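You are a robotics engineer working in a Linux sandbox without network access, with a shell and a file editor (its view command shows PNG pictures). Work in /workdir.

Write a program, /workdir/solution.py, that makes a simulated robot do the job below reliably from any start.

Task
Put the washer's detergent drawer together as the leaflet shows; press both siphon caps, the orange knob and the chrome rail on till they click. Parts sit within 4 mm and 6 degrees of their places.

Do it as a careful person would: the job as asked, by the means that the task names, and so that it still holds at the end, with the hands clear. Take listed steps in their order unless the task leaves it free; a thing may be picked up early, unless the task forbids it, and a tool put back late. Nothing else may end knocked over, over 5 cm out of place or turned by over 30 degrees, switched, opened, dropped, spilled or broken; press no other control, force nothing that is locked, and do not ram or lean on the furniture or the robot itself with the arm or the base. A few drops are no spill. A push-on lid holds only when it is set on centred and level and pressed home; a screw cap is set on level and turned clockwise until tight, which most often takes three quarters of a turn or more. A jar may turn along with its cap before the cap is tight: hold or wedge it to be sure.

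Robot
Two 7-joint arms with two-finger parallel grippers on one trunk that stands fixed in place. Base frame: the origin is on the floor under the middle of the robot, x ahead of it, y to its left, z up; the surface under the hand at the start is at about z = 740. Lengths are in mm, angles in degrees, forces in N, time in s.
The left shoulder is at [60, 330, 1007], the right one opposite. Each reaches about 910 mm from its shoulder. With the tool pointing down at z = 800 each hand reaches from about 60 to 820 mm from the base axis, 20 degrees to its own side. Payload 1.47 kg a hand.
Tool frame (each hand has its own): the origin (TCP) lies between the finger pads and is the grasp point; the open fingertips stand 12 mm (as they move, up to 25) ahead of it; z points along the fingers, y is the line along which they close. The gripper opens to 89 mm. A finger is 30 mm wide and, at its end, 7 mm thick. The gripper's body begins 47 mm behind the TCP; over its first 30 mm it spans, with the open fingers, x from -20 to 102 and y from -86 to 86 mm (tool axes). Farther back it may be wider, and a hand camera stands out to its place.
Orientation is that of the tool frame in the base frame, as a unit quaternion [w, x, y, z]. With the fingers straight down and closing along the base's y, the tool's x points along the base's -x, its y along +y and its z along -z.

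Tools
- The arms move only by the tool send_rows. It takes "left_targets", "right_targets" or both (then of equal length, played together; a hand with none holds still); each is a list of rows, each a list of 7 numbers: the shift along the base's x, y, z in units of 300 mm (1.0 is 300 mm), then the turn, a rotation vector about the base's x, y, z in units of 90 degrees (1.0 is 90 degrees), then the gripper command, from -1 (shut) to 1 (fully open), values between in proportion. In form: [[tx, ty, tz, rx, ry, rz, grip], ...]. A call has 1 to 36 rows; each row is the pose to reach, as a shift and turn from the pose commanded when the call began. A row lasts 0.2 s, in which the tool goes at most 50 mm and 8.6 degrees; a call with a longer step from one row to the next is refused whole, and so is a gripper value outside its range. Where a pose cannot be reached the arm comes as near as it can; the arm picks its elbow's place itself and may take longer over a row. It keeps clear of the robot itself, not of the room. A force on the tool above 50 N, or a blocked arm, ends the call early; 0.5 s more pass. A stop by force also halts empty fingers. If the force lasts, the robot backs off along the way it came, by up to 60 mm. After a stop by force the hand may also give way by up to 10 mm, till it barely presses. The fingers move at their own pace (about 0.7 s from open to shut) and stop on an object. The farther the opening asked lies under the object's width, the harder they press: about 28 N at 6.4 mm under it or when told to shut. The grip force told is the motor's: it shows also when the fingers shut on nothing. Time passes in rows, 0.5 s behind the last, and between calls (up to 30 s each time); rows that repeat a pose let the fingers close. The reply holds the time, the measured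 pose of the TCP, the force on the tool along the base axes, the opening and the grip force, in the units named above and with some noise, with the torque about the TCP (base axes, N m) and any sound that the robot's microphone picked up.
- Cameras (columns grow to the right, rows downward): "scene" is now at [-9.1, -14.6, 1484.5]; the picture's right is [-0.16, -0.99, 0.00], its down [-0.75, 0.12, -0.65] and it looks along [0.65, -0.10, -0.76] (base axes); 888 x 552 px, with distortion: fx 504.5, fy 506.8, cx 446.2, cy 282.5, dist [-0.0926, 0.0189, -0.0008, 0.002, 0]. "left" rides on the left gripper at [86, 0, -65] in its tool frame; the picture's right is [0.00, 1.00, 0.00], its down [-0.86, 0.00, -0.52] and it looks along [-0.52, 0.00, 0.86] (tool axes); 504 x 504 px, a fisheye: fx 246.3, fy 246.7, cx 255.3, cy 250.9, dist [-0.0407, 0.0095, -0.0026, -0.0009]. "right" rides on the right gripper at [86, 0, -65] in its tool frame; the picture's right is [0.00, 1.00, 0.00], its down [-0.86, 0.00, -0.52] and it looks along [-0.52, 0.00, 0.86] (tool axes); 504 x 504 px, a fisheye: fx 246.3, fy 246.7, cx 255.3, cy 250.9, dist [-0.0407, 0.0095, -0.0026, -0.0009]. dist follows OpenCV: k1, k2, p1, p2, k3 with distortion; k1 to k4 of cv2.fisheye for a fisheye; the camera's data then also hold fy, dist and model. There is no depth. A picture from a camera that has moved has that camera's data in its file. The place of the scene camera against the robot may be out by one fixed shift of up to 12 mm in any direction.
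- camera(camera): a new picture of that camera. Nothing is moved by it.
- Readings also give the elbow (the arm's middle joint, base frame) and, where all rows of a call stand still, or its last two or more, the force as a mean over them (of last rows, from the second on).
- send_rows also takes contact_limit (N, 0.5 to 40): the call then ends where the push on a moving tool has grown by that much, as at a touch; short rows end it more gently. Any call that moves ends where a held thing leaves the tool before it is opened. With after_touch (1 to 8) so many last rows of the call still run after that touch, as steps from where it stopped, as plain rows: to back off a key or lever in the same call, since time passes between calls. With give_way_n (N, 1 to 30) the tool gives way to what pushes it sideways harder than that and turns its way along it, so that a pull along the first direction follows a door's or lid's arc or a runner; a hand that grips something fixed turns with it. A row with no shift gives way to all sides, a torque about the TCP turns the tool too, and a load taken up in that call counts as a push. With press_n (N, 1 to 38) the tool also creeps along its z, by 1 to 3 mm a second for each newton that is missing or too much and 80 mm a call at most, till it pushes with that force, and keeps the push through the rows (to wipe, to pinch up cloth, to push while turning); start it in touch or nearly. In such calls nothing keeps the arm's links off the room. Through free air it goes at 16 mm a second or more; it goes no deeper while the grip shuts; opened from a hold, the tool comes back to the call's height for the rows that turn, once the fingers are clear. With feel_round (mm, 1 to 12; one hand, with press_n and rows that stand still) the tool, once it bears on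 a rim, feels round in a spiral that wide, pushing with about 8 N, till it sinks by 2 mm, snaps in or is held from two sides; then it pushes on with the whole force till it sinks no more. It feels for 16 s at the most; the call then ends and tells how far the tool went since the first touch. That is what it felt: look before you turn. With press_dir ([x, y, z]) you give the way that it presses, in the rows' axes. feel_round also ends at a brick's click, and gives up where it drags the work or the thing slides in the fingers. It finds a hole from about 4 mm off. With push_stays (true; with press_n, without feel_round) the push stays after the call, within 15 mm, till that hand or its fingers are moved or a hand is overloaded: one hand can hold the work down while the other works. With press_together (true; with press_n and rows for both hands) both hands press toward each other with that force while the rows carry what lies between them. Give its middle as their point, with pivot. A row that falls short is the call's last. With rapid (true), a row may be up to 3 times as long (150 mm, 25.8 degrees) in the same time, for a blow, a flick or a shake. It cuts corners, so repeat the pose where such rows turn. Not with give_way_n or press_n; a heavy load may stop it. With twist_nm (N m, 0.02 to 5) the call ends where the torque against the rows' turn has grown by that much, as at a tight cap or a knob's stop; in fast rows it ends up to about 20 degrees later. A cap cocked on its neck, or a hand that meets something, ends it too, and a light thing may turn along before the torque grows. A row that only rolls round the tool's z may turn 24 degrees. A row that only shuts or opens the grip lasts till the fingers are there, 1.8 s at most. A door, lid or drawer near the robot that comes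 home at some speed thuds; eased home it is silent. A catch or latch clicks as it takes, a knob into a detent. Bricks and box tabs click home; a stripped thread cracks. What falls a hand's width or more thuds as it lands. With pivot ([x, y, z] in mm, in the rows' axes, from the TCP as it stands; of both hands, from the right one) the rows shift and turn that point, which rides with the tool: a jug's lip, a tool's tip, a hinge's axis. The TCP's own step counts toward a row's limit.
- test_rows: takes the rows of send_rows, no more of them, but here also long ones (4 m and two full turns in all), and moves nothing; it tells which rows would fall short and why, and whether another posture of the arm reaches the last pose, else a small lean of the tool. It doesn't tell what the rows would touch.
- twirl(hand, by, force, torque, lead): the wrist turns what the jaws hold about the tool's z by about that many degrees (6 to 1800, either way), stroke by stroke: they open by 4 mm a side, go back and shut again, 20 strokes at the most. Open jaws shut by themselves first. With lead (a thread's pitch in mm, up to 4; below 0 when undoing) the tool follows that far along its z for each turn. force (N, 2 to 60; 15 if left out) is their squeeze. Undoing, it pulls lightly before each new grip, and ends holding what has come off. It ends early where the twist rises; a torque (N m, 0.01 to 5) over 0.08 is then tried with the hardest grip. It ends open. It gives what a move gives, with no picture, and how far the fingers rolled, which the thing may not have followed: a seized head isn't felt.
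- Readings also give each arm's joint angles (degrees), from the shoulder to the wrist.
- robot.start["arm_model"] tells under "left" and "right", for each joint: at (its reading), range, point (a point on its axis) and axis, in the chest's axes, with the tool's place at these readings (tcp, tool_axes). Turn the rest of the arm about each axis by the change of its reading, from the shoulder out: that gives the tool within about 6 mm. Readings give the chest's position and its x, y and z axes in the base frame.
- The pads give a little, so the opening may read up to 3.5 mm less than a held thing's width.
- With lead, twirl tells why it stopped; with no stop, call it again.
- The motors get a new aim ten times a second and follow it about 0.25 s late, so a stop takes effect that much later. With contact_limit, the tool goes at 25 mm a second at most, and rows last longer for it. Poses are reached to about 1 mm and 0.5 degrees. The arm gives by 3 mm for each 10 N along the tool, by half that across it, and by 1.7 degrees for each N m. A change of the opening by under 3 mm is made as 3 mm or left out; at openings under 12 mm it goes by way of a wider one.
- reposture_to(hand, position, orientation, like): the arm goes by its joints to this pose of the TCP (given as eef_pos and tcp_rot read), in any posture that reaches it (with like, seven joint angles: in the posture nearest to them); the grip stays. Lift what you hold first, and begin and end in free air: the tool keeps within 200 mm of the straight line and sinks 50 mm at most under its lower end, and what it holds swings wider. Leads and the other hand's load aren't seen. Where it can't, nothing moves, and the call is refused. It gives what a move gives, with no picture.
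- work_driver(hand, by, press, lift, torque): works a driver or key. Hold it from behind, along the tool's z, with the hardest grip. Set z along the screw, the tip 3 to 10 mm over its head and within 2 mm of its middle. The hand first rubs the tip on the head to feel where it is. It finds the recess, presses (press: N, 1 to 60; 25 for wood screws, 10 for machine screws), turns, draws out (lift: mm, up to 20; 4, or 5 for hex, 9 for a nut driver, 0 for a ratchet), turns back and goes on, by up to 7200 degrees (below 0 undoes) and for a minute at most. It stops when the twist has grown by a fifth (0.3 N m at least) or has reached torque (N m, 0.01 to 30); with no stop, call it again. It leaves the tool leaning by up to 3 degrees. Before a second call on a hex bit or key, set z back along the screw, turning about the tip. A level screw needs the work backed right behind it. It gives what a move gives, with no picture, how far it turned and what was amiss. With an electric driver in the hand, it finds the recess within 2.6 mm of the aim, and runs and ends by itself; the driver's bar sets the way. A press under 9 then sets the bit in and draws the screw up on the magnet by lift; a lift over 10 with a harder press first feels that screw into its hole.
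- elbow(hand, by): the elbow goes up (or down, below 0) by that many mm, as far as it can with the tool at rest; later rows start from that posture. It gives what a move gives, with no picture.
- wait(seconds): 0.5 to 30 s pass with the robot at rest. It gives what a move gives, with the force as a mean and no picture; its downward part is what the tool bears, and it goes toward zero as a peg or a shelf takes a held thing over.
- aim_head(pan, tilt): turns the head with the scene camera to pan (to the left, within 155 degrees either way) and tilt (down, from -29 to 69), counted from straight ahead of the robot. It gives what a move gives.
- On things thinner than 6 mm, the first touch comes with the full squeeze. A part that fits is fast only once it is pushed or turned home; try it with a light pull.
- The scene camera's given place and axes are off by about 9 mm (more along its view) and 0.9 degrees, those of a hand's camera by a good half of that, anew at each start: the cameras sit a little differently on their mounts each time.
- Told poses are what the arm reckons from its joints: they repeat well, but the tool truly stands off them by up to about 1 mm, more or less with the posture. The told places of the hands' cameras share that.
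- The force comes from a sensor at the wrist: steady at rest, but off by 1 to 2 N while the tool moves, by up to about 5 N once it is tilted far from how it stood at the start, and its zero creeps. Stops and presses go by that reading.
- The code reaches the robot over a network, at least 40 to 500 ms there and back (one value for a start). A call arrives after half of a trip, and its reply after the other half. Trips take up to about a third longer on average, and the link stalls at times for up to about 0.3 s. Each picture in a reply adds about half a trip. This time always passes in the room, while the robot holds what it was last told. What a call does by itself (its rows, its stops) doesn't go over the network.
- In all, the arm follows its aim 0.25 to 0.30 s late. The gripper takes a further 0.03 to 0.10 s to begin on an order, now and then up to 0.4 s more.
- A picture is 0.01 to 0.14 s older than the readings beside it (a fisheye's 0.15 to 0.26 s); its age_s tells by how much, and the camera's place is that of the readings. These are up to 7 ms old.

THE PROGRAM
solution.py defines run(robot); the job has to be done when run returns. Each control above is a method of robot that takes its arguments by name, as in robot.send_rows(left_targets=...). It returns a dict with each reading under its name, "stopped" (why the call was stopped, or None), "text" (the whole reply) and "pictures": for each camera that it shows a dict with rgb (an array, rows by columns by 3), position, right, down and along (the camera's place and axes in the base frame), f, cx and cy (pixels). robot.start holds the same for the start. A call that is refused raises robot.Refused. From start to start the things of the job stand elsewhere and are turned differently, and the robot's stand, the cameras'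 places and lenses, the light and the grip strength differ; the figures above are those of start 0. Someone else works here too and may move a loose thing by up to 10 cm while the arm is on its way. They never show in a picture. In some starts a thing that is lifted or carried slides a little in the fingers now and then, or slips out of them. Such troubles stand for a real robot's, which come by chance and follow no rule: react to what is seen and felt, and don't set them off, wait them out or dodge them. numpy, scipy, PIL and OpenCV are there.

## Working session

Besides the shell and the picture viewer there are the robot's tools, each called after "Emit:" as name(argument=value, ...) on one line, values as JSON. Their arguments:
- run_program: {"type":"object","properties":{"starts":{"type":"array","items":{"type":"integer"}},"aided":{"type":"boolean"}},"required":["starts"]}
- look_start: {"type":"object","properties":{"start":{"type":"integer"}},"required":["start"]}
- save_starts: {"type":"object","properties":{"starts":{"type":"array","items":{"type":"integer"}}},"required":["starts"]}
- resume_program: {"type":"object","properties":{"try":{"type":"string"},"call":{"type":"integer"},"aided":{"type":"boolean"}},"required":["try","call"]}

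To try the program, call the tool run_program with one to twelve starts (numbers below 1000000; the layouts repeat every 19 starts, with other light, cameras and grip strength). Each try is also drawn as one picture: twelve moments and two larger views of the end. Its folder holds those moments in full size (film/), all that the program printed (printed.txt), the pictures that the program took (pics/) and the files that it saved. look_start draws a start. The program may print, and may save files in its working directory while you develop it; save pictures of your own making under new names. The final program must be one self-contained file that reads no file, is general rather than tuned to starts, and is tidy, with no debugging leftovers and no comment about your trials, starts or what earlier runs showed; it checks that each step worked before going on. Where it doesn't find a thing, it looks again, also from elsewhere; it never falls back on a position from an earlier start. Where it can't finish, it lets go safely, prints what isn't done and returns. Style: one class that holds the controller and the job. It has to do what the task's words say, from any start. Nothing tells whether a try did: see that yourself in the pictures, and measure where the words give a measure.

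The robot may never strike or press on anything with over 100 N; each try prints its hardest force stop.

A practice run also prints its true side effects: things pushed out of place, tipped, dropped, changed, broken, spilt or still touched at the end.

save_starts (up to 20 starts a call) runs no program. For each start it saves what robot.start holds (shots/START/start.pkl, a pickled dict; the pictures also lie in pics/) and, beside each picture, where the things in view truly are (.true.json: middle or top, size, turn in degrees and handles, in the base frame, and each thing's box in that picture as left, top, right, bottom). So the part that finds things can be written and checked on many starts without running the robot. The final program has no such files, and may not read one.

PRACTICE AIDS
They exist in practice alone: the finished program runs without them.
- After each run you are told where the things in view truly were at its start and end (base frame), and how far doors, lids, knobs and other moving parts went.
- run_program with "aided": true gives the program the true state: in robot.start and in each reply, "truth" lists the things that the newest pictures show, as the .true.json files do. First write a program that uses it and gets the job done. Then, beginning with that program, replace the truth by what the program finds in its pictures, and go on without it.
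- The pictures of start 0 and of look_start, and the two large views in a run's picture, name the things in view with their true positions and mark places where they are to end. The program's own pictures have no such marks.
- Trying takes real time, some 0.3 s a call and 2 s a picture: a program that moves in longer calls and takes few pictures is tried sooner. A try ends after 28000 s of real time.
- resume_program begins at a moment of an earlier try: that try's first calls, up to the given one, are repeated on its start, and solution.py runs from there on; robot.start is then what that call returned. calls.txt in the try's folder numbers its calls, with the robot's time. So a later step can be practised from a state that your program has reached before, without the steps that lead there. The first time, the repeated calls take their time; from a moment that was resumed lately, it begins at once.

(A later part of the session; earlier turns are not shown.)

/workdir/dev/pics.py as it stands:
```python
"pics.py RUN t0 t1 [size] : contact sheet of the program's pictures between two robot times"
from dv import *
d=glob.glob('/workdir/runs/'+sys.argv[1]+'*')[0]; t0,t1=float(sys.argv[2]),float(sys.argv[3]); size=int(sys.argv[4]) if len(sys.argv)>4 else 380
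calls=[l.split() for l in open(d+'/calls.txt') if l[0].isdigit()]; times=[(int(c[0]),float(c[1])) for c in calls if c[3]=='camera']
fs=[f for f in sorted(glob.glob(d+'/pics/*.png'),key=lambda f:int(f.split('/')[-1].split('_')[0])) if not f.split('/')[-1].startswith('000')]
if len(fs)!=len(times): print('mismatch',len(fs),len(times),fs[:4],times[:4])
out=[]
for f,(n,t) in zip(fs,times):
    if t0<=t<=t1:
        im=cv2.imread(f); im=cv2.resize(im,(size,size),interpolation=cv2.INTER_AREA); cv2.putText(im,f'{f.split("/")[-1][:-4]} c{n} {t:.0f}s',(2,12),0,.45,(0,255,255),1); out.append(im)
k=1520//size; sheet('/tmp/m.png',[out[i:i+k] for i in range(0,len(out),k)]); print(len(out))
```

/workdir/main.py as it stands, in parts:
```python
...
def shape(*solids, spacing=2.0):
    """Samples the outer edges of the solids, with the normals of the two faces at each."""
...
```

Emit:
run_program(starts=[129,130,131,132,133,134,135,136,137,138])

```text
start 129: the program ran to its end; ended at 654 s after 355 calls; force stops 0; side effects: none; picture: runs/025_start129/film.png
truly, at the start (base frame, mm): detergent drawer shell middle [586.0, -89.0, 769.0], turned -109.0 degrees; liquid gate middle [714.0, 117.0, 775.0], turned -91.0 degrees; drawer divider middle [716.0, 237.0, 775.0], turned -91.0 degrees; prewash insert middle [606.0, -295.0, 773.0], turned -84.0 degrees; softener cover middle [620.0, -429.0, 756.0], turned 6.0 degrees; drawer front panel middle [746.0, -350.0, 782.0], turned -84.0 degrees; blue siphon cap middle [642.0, 127.0, 757.0], turned 87.0 degrees; pink siphon cap middle [565.0, 177.0, 757.0], turned -1.0 degrees; release knob middle [606.0, 249.0, 752.0], turned -91.0 degrees; chrome grip rail middle [683.0, -357.0, 751.0], turned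 -84.0 degrees; drawer insert tray middle [655.0, 178.0, 749.0], turned -91.0 degrees; drawer front tray middle [668.0, -359.0, 749.0], turned -84.0 degrees
truly, at the end (base frame, mm): detergent drawer shell middle [400.0, -8.0, 769.0], turned 0.0 degrees; liquid gate middle [350.0, -4.0, 775.0], turned 0.0 degrees; drawer divider middle [452.0, 13.0, 775.0], turned 0.0 degrees; prewash insert middle [453.0, -65.0, 773.0], turned 0.0 degrees; softener cover middle [403.0, -52.0, 794.0], turned 0.0 degrees; drawer front panel middle [400.0, -111.0, 782.0], turned 0.0 degrees; blue siphon cap middle [403.0, 61.0, 779.0], turned 105.0 degrees; pink siphon cap middle [452.0, 61.0, 779.0], turned 157.0 degrees; release knob middle [350.0, 78.0, 798.0], turned -33.0 degrees; chrome grip rail middle [400.0, -114.0, 822.0], turned 0.0 degrees; drawer front tray middle [668.0, -359.0, 749.0], turned -84.0 degrees; drawer insert tray middle [653.0, 177.0, 749.0], turned -90.0 degrees
The drawer is put together.

start 130: the program ran to its end; ended at 651 s after 354 calls; force stops 0; side effects: none; picture: runs/025_start130/film.png
truly, at the start (base frame, mm): detergent drawer shell middle [609.0, 1.0, 769.0], turned -68.0 degrees; liquid gate middle [685.0, 214.0, 775.0], turned -85.0 degrees; drawer divider middle [675.0, 333.0, 775.0], turned -85.0 degrees; prewash insert middle [561.0, -197.0, 773.0], turned -96.0 degrees; softener cover middle [547.0, -331.0, 756.0], turned -6.0 degrees; drawer front panel middle [687.0, -280.0, 782.0], turned -96.0 degrees; blue siphon cap middle [524.0, 235.0, 757.0], turned 117.0 degrees; pink siphon cap middle [647.0, 214.0, 757.0], turned 73.0 degrees; release knob middle [564.0, 334.0, 752.0], turned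 -85.0 degrees; chrome grip rail middle [624.0, -274.0, 751.0], turned -96.0 degrees; drawer front tray middle [609.0, -272.0, 749.0], turned -96.0 degrees; drawer insert tray middle [620.0, 268.0, 749.0], turned -85.0 degrees
truly, at the end (base frame, mm): detergent drawer shell middle [371.0, -9.0, 769.0], turned 0.0 degrees; liquid gate middle [322.0, -5.0, 775.0], turned 0.0 degrees; drawer divider middle [424.0, 12.0, 775.0], turned 0.0 degrees; prewash insert middle [423.0, -66.0, 773.0], turned -1.0 degrees; softener cover middle [374.0, -52.0, 794.0], turned 0.0 degrees; drawer front panel middle [371.0, -111.0, 782.0], turned 0.0 degrees; blue siphon cap middle [374.0, 60.0, 779.0], turned 120.0 degrees; pink siphon cap middle [424.0, 60.0, 779.0], turned 67.0 degrees; release knob middle [322.0, 77.0, 798.0], turned -46.0 degrees; chrome grip rail middle [371.0, -115.0, 822.0], turned 0.0 degrees; drawer front tray middle [608.0, -272.0, 749.0], turned -96.0 degrees; drawer insert tray middle [620.0, 268.0, 749.0], turned -85.0 degrees; hand towel middle [566.0, -709.0, 1173.0], its own corners [[445.0, -712.0, 1045.0], [684.0, -719.0, 1047.0], [682.0, -696.0, 1055.0], [448.0, -701.0, 1056.0]], 6% lying open
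The drawer is put together.

start 131: the program ran to its end; ended at 654 s after 347 calls; force stops 0; side effects: none; picture: runs/025_start131/film.png
truly, at the start (base frame, mm): detergent drawer shell middle [637.0, 103.0, 769.0], turned -92.0 degrees; liquid gate middle [727.0, 302.0, 775.0], turned -87.0 degrees; drawer divider middle [721.0, 422.0, 775.0], turned -87.0 degrees; prewash insert middle [610.0, -102.0, 773.0], turned -93.0 degrees; softener cover middle [602.0, -237.0, 756.0], turned -3.0 degrees; drawer front panel middle [739.0, -180.0, 782.0], turned -93.0 degrees; blue siphon cap middle [566.0, 347.0, 757.0], turned 84.0 degrees; pink siphon cap middle [671.0, 251.0, 757.0], turned 180.0 degrees; release knob middle [611.0, 426.0, 752.0], turned -87.0 degrees; chrome grip rail middle [676.0, -176.0, 751.0], turned -93.0 degrees; drawer front tray middle [661.0, -175.0, 749.0], turned -93.0 degrees; drawer insert tray middle [664.0, 359.0, 749.0], turned -87.0 degrees
truly, at the end (base frame, mm): detergent drawer shell middle [386.0, -7.0, 769.0], turned 0.0 degrees; liquid gate middle [336.0, -3.0, 775.0], turned 0.0 degrees; drawer divider middle [437.0, 14.0, 775.0], turned 0.0 degrees; prewash insert middle [437.0, -62.0, 773.0], turned 0.0 degrees; softener cover middle [389.0, -51.0, 794.0], turned 0.0 degrees; drawer front panel middle [385.0, -109.0, 782.0], turned 0.0 degrees; blue siphon cap middle [388.0, 62.0, 779.0], turned 79.0 degrees; pink siphon cap middle [438.0, 62.0, 779.0], turned 107.0 degrees; release knob middle [336.0, 78.0, 798.0], turned -45.0 degrees; chrome grip rail middle [385.0, -113.0, 822.0], turned 0.0 degrees; hand towel middle [616.0, -609.0, 1173.0], its own corners [[495.0, -612.0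, 1045.0], [734.0, -619.0, 1047.0], [732.0, -596.0, 1055.0], [498.0, -601.0, 1056.0]], 6% lying open; drawer insert tray middle [664.0, 357.0, 749.0], turned -86.0 degrees; drawer front tray middle [661.0, -175.0, 749.0], turned -93.0 degrees
The drawer is put together.

start 132: the program ran to its end; ended at 636 s after 356 calls; force stops 0; side effects: none; picture: runs/025_start132/film.png
truly, at the start (base frame, mm): detergent drawer shell middle [603.0, -22.0, 769.0], turned -109.0 degrees; liquid gate middle [673.0, 187.0, 775.0], turned -95.0 degrees; drawer divider middle [683.0, 307.0, 775.0], turned -95.0 degrees; prewash insert middle [562.0, -224.0, 773.0], turned -90.0 degrees; softener cover middle [562.0, -359.0, 756.0], turned 0.0 degrees; drawer front panel middle [695.0, -294.0, 782.0], turned -90.0 degrees; blue siphon cap middle [526.0, 270.0, 757.0], turned 57.0 degrees; pink siphon cap middle [566.0, 183.0, 757.0], turned -136.0 degrees; release knob middle [574.0, 326.0, 752.0], turned -95.0 degrees; chrome grip rail middle [632.0, -294.0, 751.0], turned -90.0 degrees; drawer insert tray middle [618.0, 252.0, 749.0], turned -95.0 degrees; drawer front tray middle [617.0, -294.0, 749.0], turned -90.0 degrees; small red t-shirt middle [859.0, 249.0, 764.0], its own corners (two of the hem, then the upper outer ends) [[866.0, 220.0, 741.0], [878.0, 242.0, 741.0], [836.0, 299.0, 741.0], [939.0, 233.0, 747.0]], the middle of its top edge [798.0, 249.0, 750.0], 23% lying open
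truly, at the end (base frame, mm): detergent drawer shell middle [425.0, -20.0, 769.0], turned 0.0 degrees; liquid gate middle [375.0, -16.0, 775.0], turned 0.0 degrees; drawer divider middle [477.0, 1.0, 775.0], turned 0.0 degrees; prewash insert middle [477.0, -77.0, 773.0], turned 0.0 degrees; softener cover middle [428.0, -64.0, 794.0], turned 0.0 degrees; drawer front panel middle [426.0, -122.0, 782.0], turned 0.0 degrees; blue siphon cap middle [427.0, 49.0, 779.0], turned 79.0 degrees; pink siphon cap middle [477.0, 49.0, 779.0], turned 131.0 degrees; release knob middle [375.0, 66.0, 798.0], turned -39.0 degrees; chrome grip rail middle [426.0, -126.0, 822.0], turned 0.0 degrees; drawer front tray middle [616.0, -294.0, 749.0], turned -90.0 degrees; drawer insert tray middle [618.0, 252.0, 749.0], turned -94.0 degrees; hand towel middle [566.0, -709.0, 1173.0], its own corners [[445.0, -712.0, 1045.0], [684.0, -719.0, 1047.0], [682.0, -696.0, 1055.0], [448.0, -701.0, 1056.0]], 6% lying open
The drawer is put together.

start 133: the program ran to its end; ended at 748 s after 402 calls; force stops 0; side effects: none; picture: runs/025_start133/film.png
truly, at the start (base frame, mm): detergent drawer shell middle [677.0, -59.0, 769.0], turned -78.0 degrees; liquid gate middle [710.0, 157.0, 775.0], turned -97.0 degrees; drawer divider middle [725.0, 276.0, 775.0], turned -97.0 degrees; prewash insert middle [614.0, -249.0, 773.0], turned -99.0 degrees; softener cover middle [594.0, -383.0, 756.0], turned -9.0 degrees; drawer front panel middle [736.0, -338.0, 782.0], turned -99.0 degrees; blue siphon cap middle [664.0, 208.0, 757.0], turned -72.0 degrees; pink siphon cap middle [549.0, 155.0, 757.0], turned 85.0 degrees; release knob middle [617.0,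 299.0, 752.0], turned -97.0 degrees; chrome grip rail middle [673.0, -329.0, 751.0], turned -99.0 degrees; drawer insert tray middle [658.0, 223.0, 749.0], turned -97.0 degrees; drawer front tray middle [658.0, -327.0, 749.0], turned -99.0 degrees
truly, at the end (base frame, mm): detergent drawer shell middle [391.0, -10.0, 769.0], turned 0.0 degrees; liquid gate middle [342.0, -6.0, 775.0], turned 0.0 degrees; drawer divider middle [443.0, 10.0, 775.0], turned 0.0 degrees; prewash insert middle [443.0, -67.0, 773.0], turned 0.0 degrees; softener cover middle [394.0, -55.0, 794.0], turned 0.0 degrees; drawer front panel middle [391.0, -112.0, 782.0], turned 0.0 degrees; blue siphon cap middle [394.0, 59.0, 779.0], turned 78.0 degrees; pink siphon cap middle [444.0, 58.0, 779.0], turned 47.0 degrees; release knob middle [342.0, 76.0, 798.0], turned -51.0 degrees; chrome grip rail middle [391.0, -116.0, 822.0], turned 0.0 degrees; drawer front tray middle [658.0, -327.0, 749.0], turned -99.0 degrees; drawer insert tray middle [658.0, 223.0, 749.0], turned -97.0 degrees
Setback: the pink cap slipped out of the fingers.
The drawer is put together.

start 134: the program ran to its end; ended at 682 s after 349 calls; force stops 0; side effects: none; picture: runs/025_start134/film.png
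truly, at the start (base frame, mm): detergent drawer shell middle [604.0, -41.0, 769.0], turned -75.0 degrees; liquid gate middle [662.0, 162.0, 775.0], turned -86.0 degrees; drawer divider middle [654.0, 282.0, 775.0], turned -86.0 degrees; prewash insert middle [557.0, -243.0, 773.0], turned -85.0 degrees; softener cover middle [569.0, -378.0, 756.0], turned 5.0 degrees; drawer front panel middle [696.0, -302.0, 782.0], turned -85.0 degrees; blue siphon cap middle [501.0, 221.0, 757.0], turned 78.0 degrees; pink siphon cap middle [563.0, 137.0, 757.0], turned 114.0 degrees; release knob middle [544.0, 285.0, 752.0], turned -86.0 degrees; chrome grip rail middle [633.0, -307.0, 751.0], turned -85.0 degrees; drawer front tray middle [618.0, -308.0, 749.0], turned -85.0 degrees; drawer insert tray middle [598.0, 218.0, 749.0], turned -86.0 degrees
truly, at the end (base frame, mm): detergent drawer shell middle [323.0, -9.0, 769.0], turned 0.0 degrees; liquid gate middle [273.0, -5.0, 775.0], turned 0.0 degrees; drawer divider middle [376.0, 11.0, 775.0], turned 0.0 degrees; prewash insert middle [376.0, -66.0, 773.0], turned 0.0 degrees; softener cover middle [325.0, -54.0, 794.0], turned -1.0 degrees; drawer front panel middle [322.0, -111.0, 782.0], turned 0.0 degrees; blue siphon cap middle [327.0, 60.0, 779.0], turned 80.0 degrees; pink siphon cap middle [376.0, 59.0, 779.0], turned 111.0 degrees; release knob middle [274.0, 77.0, 798.0], turned -43.0 degrees; chrome grip rail middle [322.0, -115.0, 822.0], turned -1.0 degrees; drawer front tray middle [618.0, -308.0, 749.0], turned -85.0 degrees; drawer insert tray middle [602.0, 215.0, 749.0], turned -83.0 degrees; hand towel middle [566.0, -708.0, 1173.0], its own corners [[445.0, -712.0, 1045.0], [684.0, -719.0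, 1047.0], [682.0, -696.0, 1055.0], [448.0, -701.0, 1056.0]], 6% lying open
The drawer is put together.

start 135: the program ran to its end; ended at 877 s after 472 calls; force stops 0; side effects: none; picture: runs/025_start135/film.png
truly, at the start (base frame, mm): detergent drawer shell middle [622.0, 39.0, 769.0], turned -97.0 degrees; liquid gate middle [673.0, 256.0, 775.0], turned -90.0 degrees; drawer divider middle [674.0, 376.0, 775.0], turned -90.0 degrees; prewash insert middle [545.0, -158.0, 773.0], turned -84.0 degrees; softener cover middle [558.0, -292.0, 756.0], turned 6.0 degrees; drawer front panel middle [685.0, -214.0, 782.0], turned -84.0 degrees; blue siphon cap middle [616.0, 255.0, 757.0], turned 47.0 degrees; pink siphon cap middle [636.0, 361.0, 757.0], turned 83.0 degrees; release knob middle [564.0, 387.0, 752.0], turned -90.0 degrees; chrome grip rail middle [621.0, -221.0, 751.0], turned -84.0 degrees; drawer insert tray middle [613.0, 316.0, 749.0], turned -90.0 degrees; drawer front tray middle [606.0, -222.0, 749.0], turned -84.0 degrees
truly, at the end (base frame, mm): detergent drawer shell middle [338.0, -13.0, 769.0], turned 0.0 degrees; liquid gate middle [288.0, -9.0, 775.0], turned 0.0 degrees; drawer divider middle [390.0, 8.0, 775.0], turned 0.0 degrees; prewash insert middle [390.0, -69.0, 773.0], turned 0.0 degrees; softener cover middle [340.0, -56.0, 794.0], turned 0.0 degrees; drawer front panel middle [338.0, -115.0, 782.0], turned 0.0 degrees; blue siphon cap middle [341.0, 56.0, 779.0], turned 151.0 degrees; pink siphon cap middle [391.0, 56.0, 779.0], turned 113.0 degrees; release knob middle [289.0, 73.0, 798.0], turned -49.0 degrees; chrome grip rail middle [338.0, -119.0, 822.0], turned -1.0 degrees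; hand towel middle [566.0, -609.0, 1173.0], its own corners [[445.0, -612.0, 1045.0], [684.0, -619.0, 1047.0], [682.0, -596.0, 1055.0], [448.0, -601.0, 1056.0]], 6% lying open; drawer insert tray middle [612.0, 318.0, 749.0], turned -91.0 degrees; drawer front tray middle [607.0, -222.0, 749.0], turned -84.0 degrees
Setback: the blue cap slipped out of the fingers.
Setback: the pink cap slipped out of the fingers.
Setback: the pink cap slipped out of the fingers.
The drawer is put together.

start 136: the program ran to its end; ended at 666 s after 343 calls; force stops 0; side effects: none; picture: runs/025_start136/film.png
truly, at the start (base frame, mm): detergent drawer shell middle [597.0, -19.0, 769.0], turned -82.0 degrees; liquid gate middle [668.0, 171.0, 775.0], turned -86.0 degrees; drawer divider middle [660.0, 290.0, 775.0], turned -86.0 degrees; prewash insert middle [550.0, -208.0, 773.0], turned -84.0 degrees; softener cover middle [565.0, -342.0, 756.0], turned 6.0 degrees; drawer front panel middle [690.0, -263.0, 782.0], turned -84.0 degrees; blue siphon cap middle [624.0, 131.0, 757.0], turned 168.0 degrees; pink siphon cap middle [589.0, 179.0, 757.0], turned -123.0 degrees; release knob middle [550.0, 294.0, 752.0], turned -86.0 degrees; chrome grip rail middle [627.0, -270.0, 751.0], turned -84.0 degrees; drawer front tray middle [612.0, -272.0, 749.0], turned -84.0 degrees; drawer insert tray middle [604.0, 227.0, 749.0], turned -86.0 degrees; detergent drawer leaflet middle [876.0, -157.0, 873.0], turned -89.0 degrees
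truly, at the end (base frame, mm): detergent drawer shell middle [344.0, -9.0, 769.0], turned 0.0 degrees; liquid gate middle [295.0, -5.0, 775.0], turned 0.0 degrees; drawer divider middle [397.0, 12.0, 775.0], turned 0.0 degrees; prewash insert middle [397.0, -65.0, 773.0], turned 0.0 degrees; softener cover middle [348.0, -53.0, 794.0], turned 0.0 degrees; drawer front panel middle [345.0, -111.0, 782.0], turned 0.0 degrees; blue siphon cap middle [348.0, 60.0, 779.0], turned 118.0 degrees; pink siphon cap middle [397.0, 60.0, 779.0], turned 105.0 degrees; release knob middle [295.0, 77.0, 798.0], turned -42.0 degrees; chrome grip rail middle [345.0, -114.0, 822.0], turned -1.0 degrees; drawer front tray middle [611.0, -272.0, 749.0], turned -84.0 degrees; drawer insert tray middle [604.0, 226.0, 749.0], turned -86.0 degrees; hand towel middle [566.0, -709.0, 1173.0], its own corners [[445.0, -712.0, 1045.0], [684.0, -719.0, 1047.0], [682.0, -696.0, 1055.0], [448.0, -701.0, 1056.0]], 6% lying open
The drawer is put together.

start 137: the program ran to its end; ended at 659 s after 352 calls; force stops 0; side effects: none; picture: runs/025_start137/film.png
truly, at the start (base frame, mm): detergent drawer shell middle [650.0, -44.0, 769.0], turned 96.0 degrees; liquid gate middle [710.0, 147.0, 775.0], turned -89.0 degrees; drawer divider middle [708.0, 267.0, 775.0], turned -89.0 degrees; prewash insert middle [603.0, -241.0, 773.0], turned -91.0 degrees; softener cover middle [599.0, -376.0, 756.0], turned -1.0 degrees; drawer front panel middle [735.0, -314.0, 782.0], turned -91.0 degrees; blue siphon cap middle [564.0, 220.0, 757.0], turned 29.0 degrees; pink siphon cap middle [571.0, 115.0, 756.0], turned 69.0 degrees; release knob middle [598.0, 276.0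, 752.0], turned -89.0 degrees; chrome grip rail middle [671.0, -313.0, 751.0], turned -91.0 degrees; hand towel middle [616.0, -759.0, 1173.0], its own corners [[495.0, -762.0, 1045.0], [734.0, -769.0, 1047.0], [732.0, -746.0, 1055.0], [498.0, -751.0, 1056.0]], 6% lying open; drawer insert tray middle [649.0, 206.0, 749.0], turned -89.0 degrees; small red t-shirt middle [909.0, 199.0, 764.0], its own corners (two of the hem, then the upper outer ends) [[916.0, 170.0, 741.0], [928.0, 192.0, 741.0], [886.0, 249.0, 741.0], [989.0, 183.0, 747.0]], the middle of its top edge [848.0, 199.0, 750.0], 23% lying open
truly, at the end (base frame, mm): detergent drawer shell middle [382.0, -8.0, 769.0], turned 0.0 degrees; liquid gate middle [333.0, -4.0, 775.0], turned 0.0 degrees; drawer divider middle [434.0, 13.0, 775.0], turned 0.0 degrees; prewash insert middle [434.0, -64.0, 773.0], turned 0.0 degrees; softener cover middle [385.0, -52.0, 794.0], turned 0.0 degrees; drawer front panel middle [383.0, -110.0, 782.0], turned 0.0 degrees; blue siphon cap middle [385.0, 61.0, 779.0], turned 129.0 degrees; pink siphon cap middle [435.0, 61.0, 779.0], turned 68.0 degrees; release knob middle [333.0, 78.0, 798.0], turned -31.0 degrees; chrome grip rail middle [383.0, -114.0, 822.0], turned 0.0 degrees; drawer front tray middle [656.0, -312.0, 749.0], turned -91.0 degrees; drawer insert tray middle [662.0, 205.0, 749.0], turned -88.0 degrees
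The drawer is put together.

start 138: the program ran to its end; ended at 694 s after 359 calls; force stops 0; side effects: none; picture: runs/025_start138/film.png
truly, at the start (base frame, mm): detergent drawer shell middle [686.0, -68.0, 769.0], turned -91.0 degrees; liquid gate middle [779.0, 124.0, 775.0], turned -80.0 degrees; drawer divider middle [758.0, 242.0, 775.0], turned -80.0 degrees; prewash insert middle [663.0, -269.0, 773.0], turned -95.0 degrees; softener cover middle [651.0, -403.0, 756.0], turned -5.0 degrees; drawer front panel middle [790.0, -350.0, 782.0], turned -95.0 degrees; blue siphon cap middle [644.0, 111.0, 756.0], turned -22.0 degrees; pink siphon cap middle [629.0, 178.0, 757.0], turned -122.0 degrees; release knob middle [648.0, 233.0, 752.0], turned -80.0 degrees; chrome grip rail middle [726.0, -344.0, 751.0], turned -95.0 degrees; drawer insert tray middle [710.0, 172.0, 749.0], turned -80.0 degrees; hand towel middle [666.0, -759.0, 1173.0], its own corners [[545.0, -762.0, 1045.0], [784.0, -769.0, 1047.0], [782.0, -746.0, 1055.0], [548.0, -751.0, 1056.0]], 6% lying open; small red t-shirt middle [959.0, 199.0, 764.0], its own corners (two of the hem, then the upper outer ends) [[966.0, 170.0, 741.0], [978.0, 192.0, 741.0], [936.0, 249.0, 741.0], [1039.0, 183.0, 747.0]], the middle of its top edge [898.0, 199.0, 750.0], 23% lying open
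truly, at the end (base frame, mm): detergent drawer shell middle [438.0, -8.0, 769.0], turned 0.0 degrees; liquid gate middle [389.0, -4.0, 775.0], turned 0.0 degrees; drawer divider middle [491.0, 12.0, 775.0], turned 0.0 degrees; prewash insert middle [491.0, -65.0, 773.0], turned -1.0 degrees; softener cover middle [441.0, -52.0, 794.0], turned -1.0 degrees; drawer front panel middle [438.0, -110.0, 782.0], turned 0.0 degrees; blue siphon cap middle [441.0, 60.0, 779.0], turned -53.0 degrees; pink siphon cap middle [491.0, 60.0, 779.0], turned 69.0 degrees; release knob middle [389.0, 78.0, 798.0], turned -32.0 degrees; chrome grip rail middle [438.0, -114.0, 822.0], turned 0.0 degrees; drawer front tray middle [715.0, -343.0, 749.0], turned -95.0 degrees; drawer insert tray middle [711.0, 172.0, 749.0], turned -80.0 degrees
The drawer is put together.
```

```bash
cd /workdir; cp solution.py dev/solution_025.py; python3 - <<'E'
import numpy as np
ref=np.array([(-49.5,4,775),(52.5,21,775),(52.7,-56,773),(3,-44,794),(0,-102.5,782),(3,69,779),(52.5,69,779),(-49.5,85.5,798),(0,-106,822)])
R={129:(400,-8,0,[350,-4,775,452,13,775,453,-65,773,403,-52,794,400,-111,782,403,61,779,452,61,779,350,78,798,400,-114,822]),
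130:(371,-9,0,[322,-5,775,424,12,775,423,-66,773,374,-52,794,371,-111,782,374,60,779,424,60,779,322,77,798,371,-115,822]),
131:(386,-7,0,[336,-3,775,437,14,775,437,-62,773,389,-51,794,385,-109,782,388,62,779,438,62,779,336,78,798,385,-113,822]),
132:(425,-20,0,[375,-16,775,477,1,775,477,-77,773,428,-64,794,426,-122,782,427,49,779,477,49,779,375,66,798,426,-126,822]),
133:(391,-10,0,[342,-6,775,443,10,775,443,-67,773,394,-55,794,391,-112,782,394,59,779,444,58,779,342,76,798,391,-116,822]),
134:(323,-9,0,[273,-5,775,376,11,775,376,-66,773,325,-54,794,322,-111,782,327,60,779,376,59,779,274,77,798,322,-115,822]),
135:(338,-13,0,[288,-9,775,390,8,775,390,-69,773,340,-56,794,338,-115,782,341,56,779,391,56,779,289,73,798,338,-119,822]),
136:(344,-9,0,[295,-5,775,397,12,775,397,-65,773,348,-53,794,345,-111,782,348,60,779,397,60,779,295,77,798,345,-114,822]),
137:(382,-8,0,[333,-4,775,434,13,775,434,-64,773,385,-52,794,383,-110,782,385,61,779,435,61,779,333,78,798,383,-114,822]),
138:(438,-8,0,[389,-4,775,491,12,775,491,-65,773,441,-52,794,438,-110,782,441,60,779,491,60,779,389,78,798,438,-114,822])}
for s,(x,y,a,p) in R.items(): print(s,np.linalg.norm(np.reshape(p,(9,3))-(x,y,0)-ref,axis=1).max().round(1),end='; ')
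E
echo; grep -n reposture runs/025_start135/calls.txt | tr '\n' ';'
```

```text
129 1.0; 130 1.2; 131 2.0; 132 1.2; 133 1.2; 134 1.4; 135 1.4; 136 1.4; 137 1.1; 138 1.1; 
1:1 4.2 s reposture_to;3:3 10.7 s reposture_to;68:68 133.7 s reposture_to;70:70 138.0 s reposture_to;77:77 152.6 s reposture_to;81:81 159.6 s reposture_to;89:89 179.6 s reposture_to;146:146 281.7 s reposture_to;147:147 282.9 s reposture_to;162:162 314.9 s reposture_to;185:185 353.4 s reposture_to;187:187 357.5 s reposture_to;252:252 482.3 s reposture_to;283:283 539.3 s reposture_to;319:319 608.8 s reposture_to;470:470 872.8 s reposture_to;472:472 877.3 s reposture_to;
```

View /workdir/runs/025_start135/film.png

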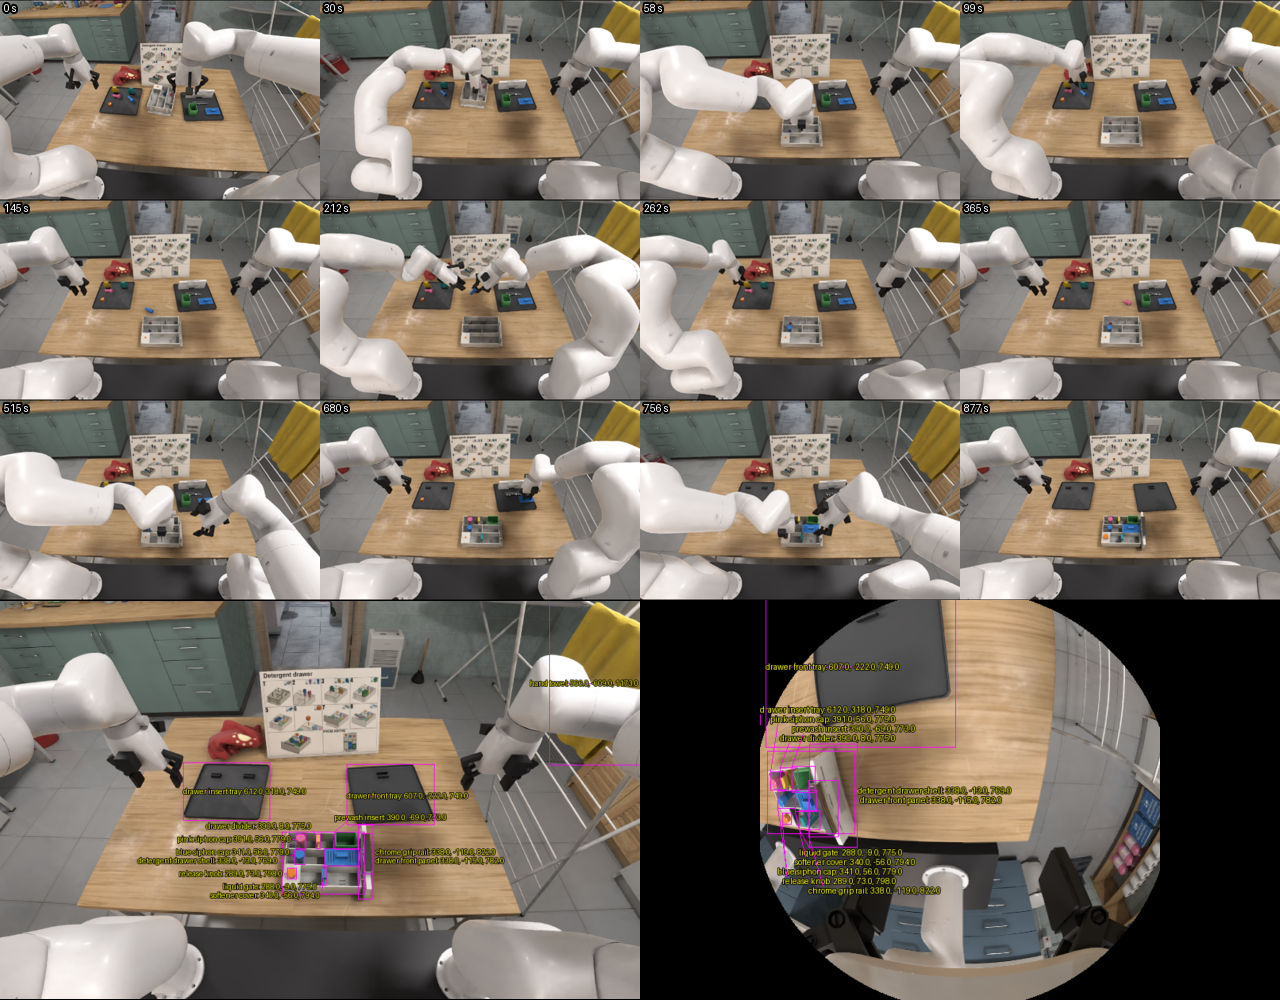

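```bash
cd /workdir && f=runs/025_start135/calls.txt; sed -n '54,69p;132,147p;168,186p' $f | awk '{printf "%s:%s:%s ", $1,$2,substr($4,1,4)}'; echo; cd dev; python3 pics.py 025_start135 100 135 300; cp /tmp/m.png /tmp/m1.png; python3 pics.py 025_start135 262 283 300;  cp /tmp/m.png /tmp/m2.png; python3 pics.py 025_start135 325 355 300; python3 -c "
import cv2,numpy as np
L=[cv2.imread(f'/tmp/m{k}.png') for k in ('1','2','')]; w=max(a.shape[1] for a in L)
cv2.imwrite('/tmp/m.png',np.vstack([cv2.copyMakeBorder(i,0,0,0,w-i.shape[1],0) for i in L]))"
```

```text
54:113.2:send 55:116.2:send 56:116.2:came 57:116.3:came 58:118.6:send 59:118.7:came 60:118.8:came 61:120.0:send 62:122.2:send 63:123.4:send 64:124.8:send 65:127.1:send 66:130.9:send 67:132.6:send 68:133.7:repo 69:136.7:send 132:256.7:send 133:258.3:send 134:258.4:came 135:260.6:send 136:262.2:send 137:263.8:send 138:263.9:came 139:266.1:send 140:268.3:send 141:269.5:send 142:271.1:send 143:273.2:send 144:277.4:send 145:280.0:send 146:281.7:repo 147:282.9:repo 168:324.4:send 169:326.1:send 170:328.1:send 171:332.1:send 172:335.1:send 173:335.2:came 174:335.3:came 175:337.6:send 176:337.6:came 177:337.7:came 178:339.0:send 179:341.2:send 180:342.4:send 181:343.6:send 182:345.8:send 183:349.6:send 184:351.8:send 185:353.4:repo 186:356.4:send 
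5
1
4
```

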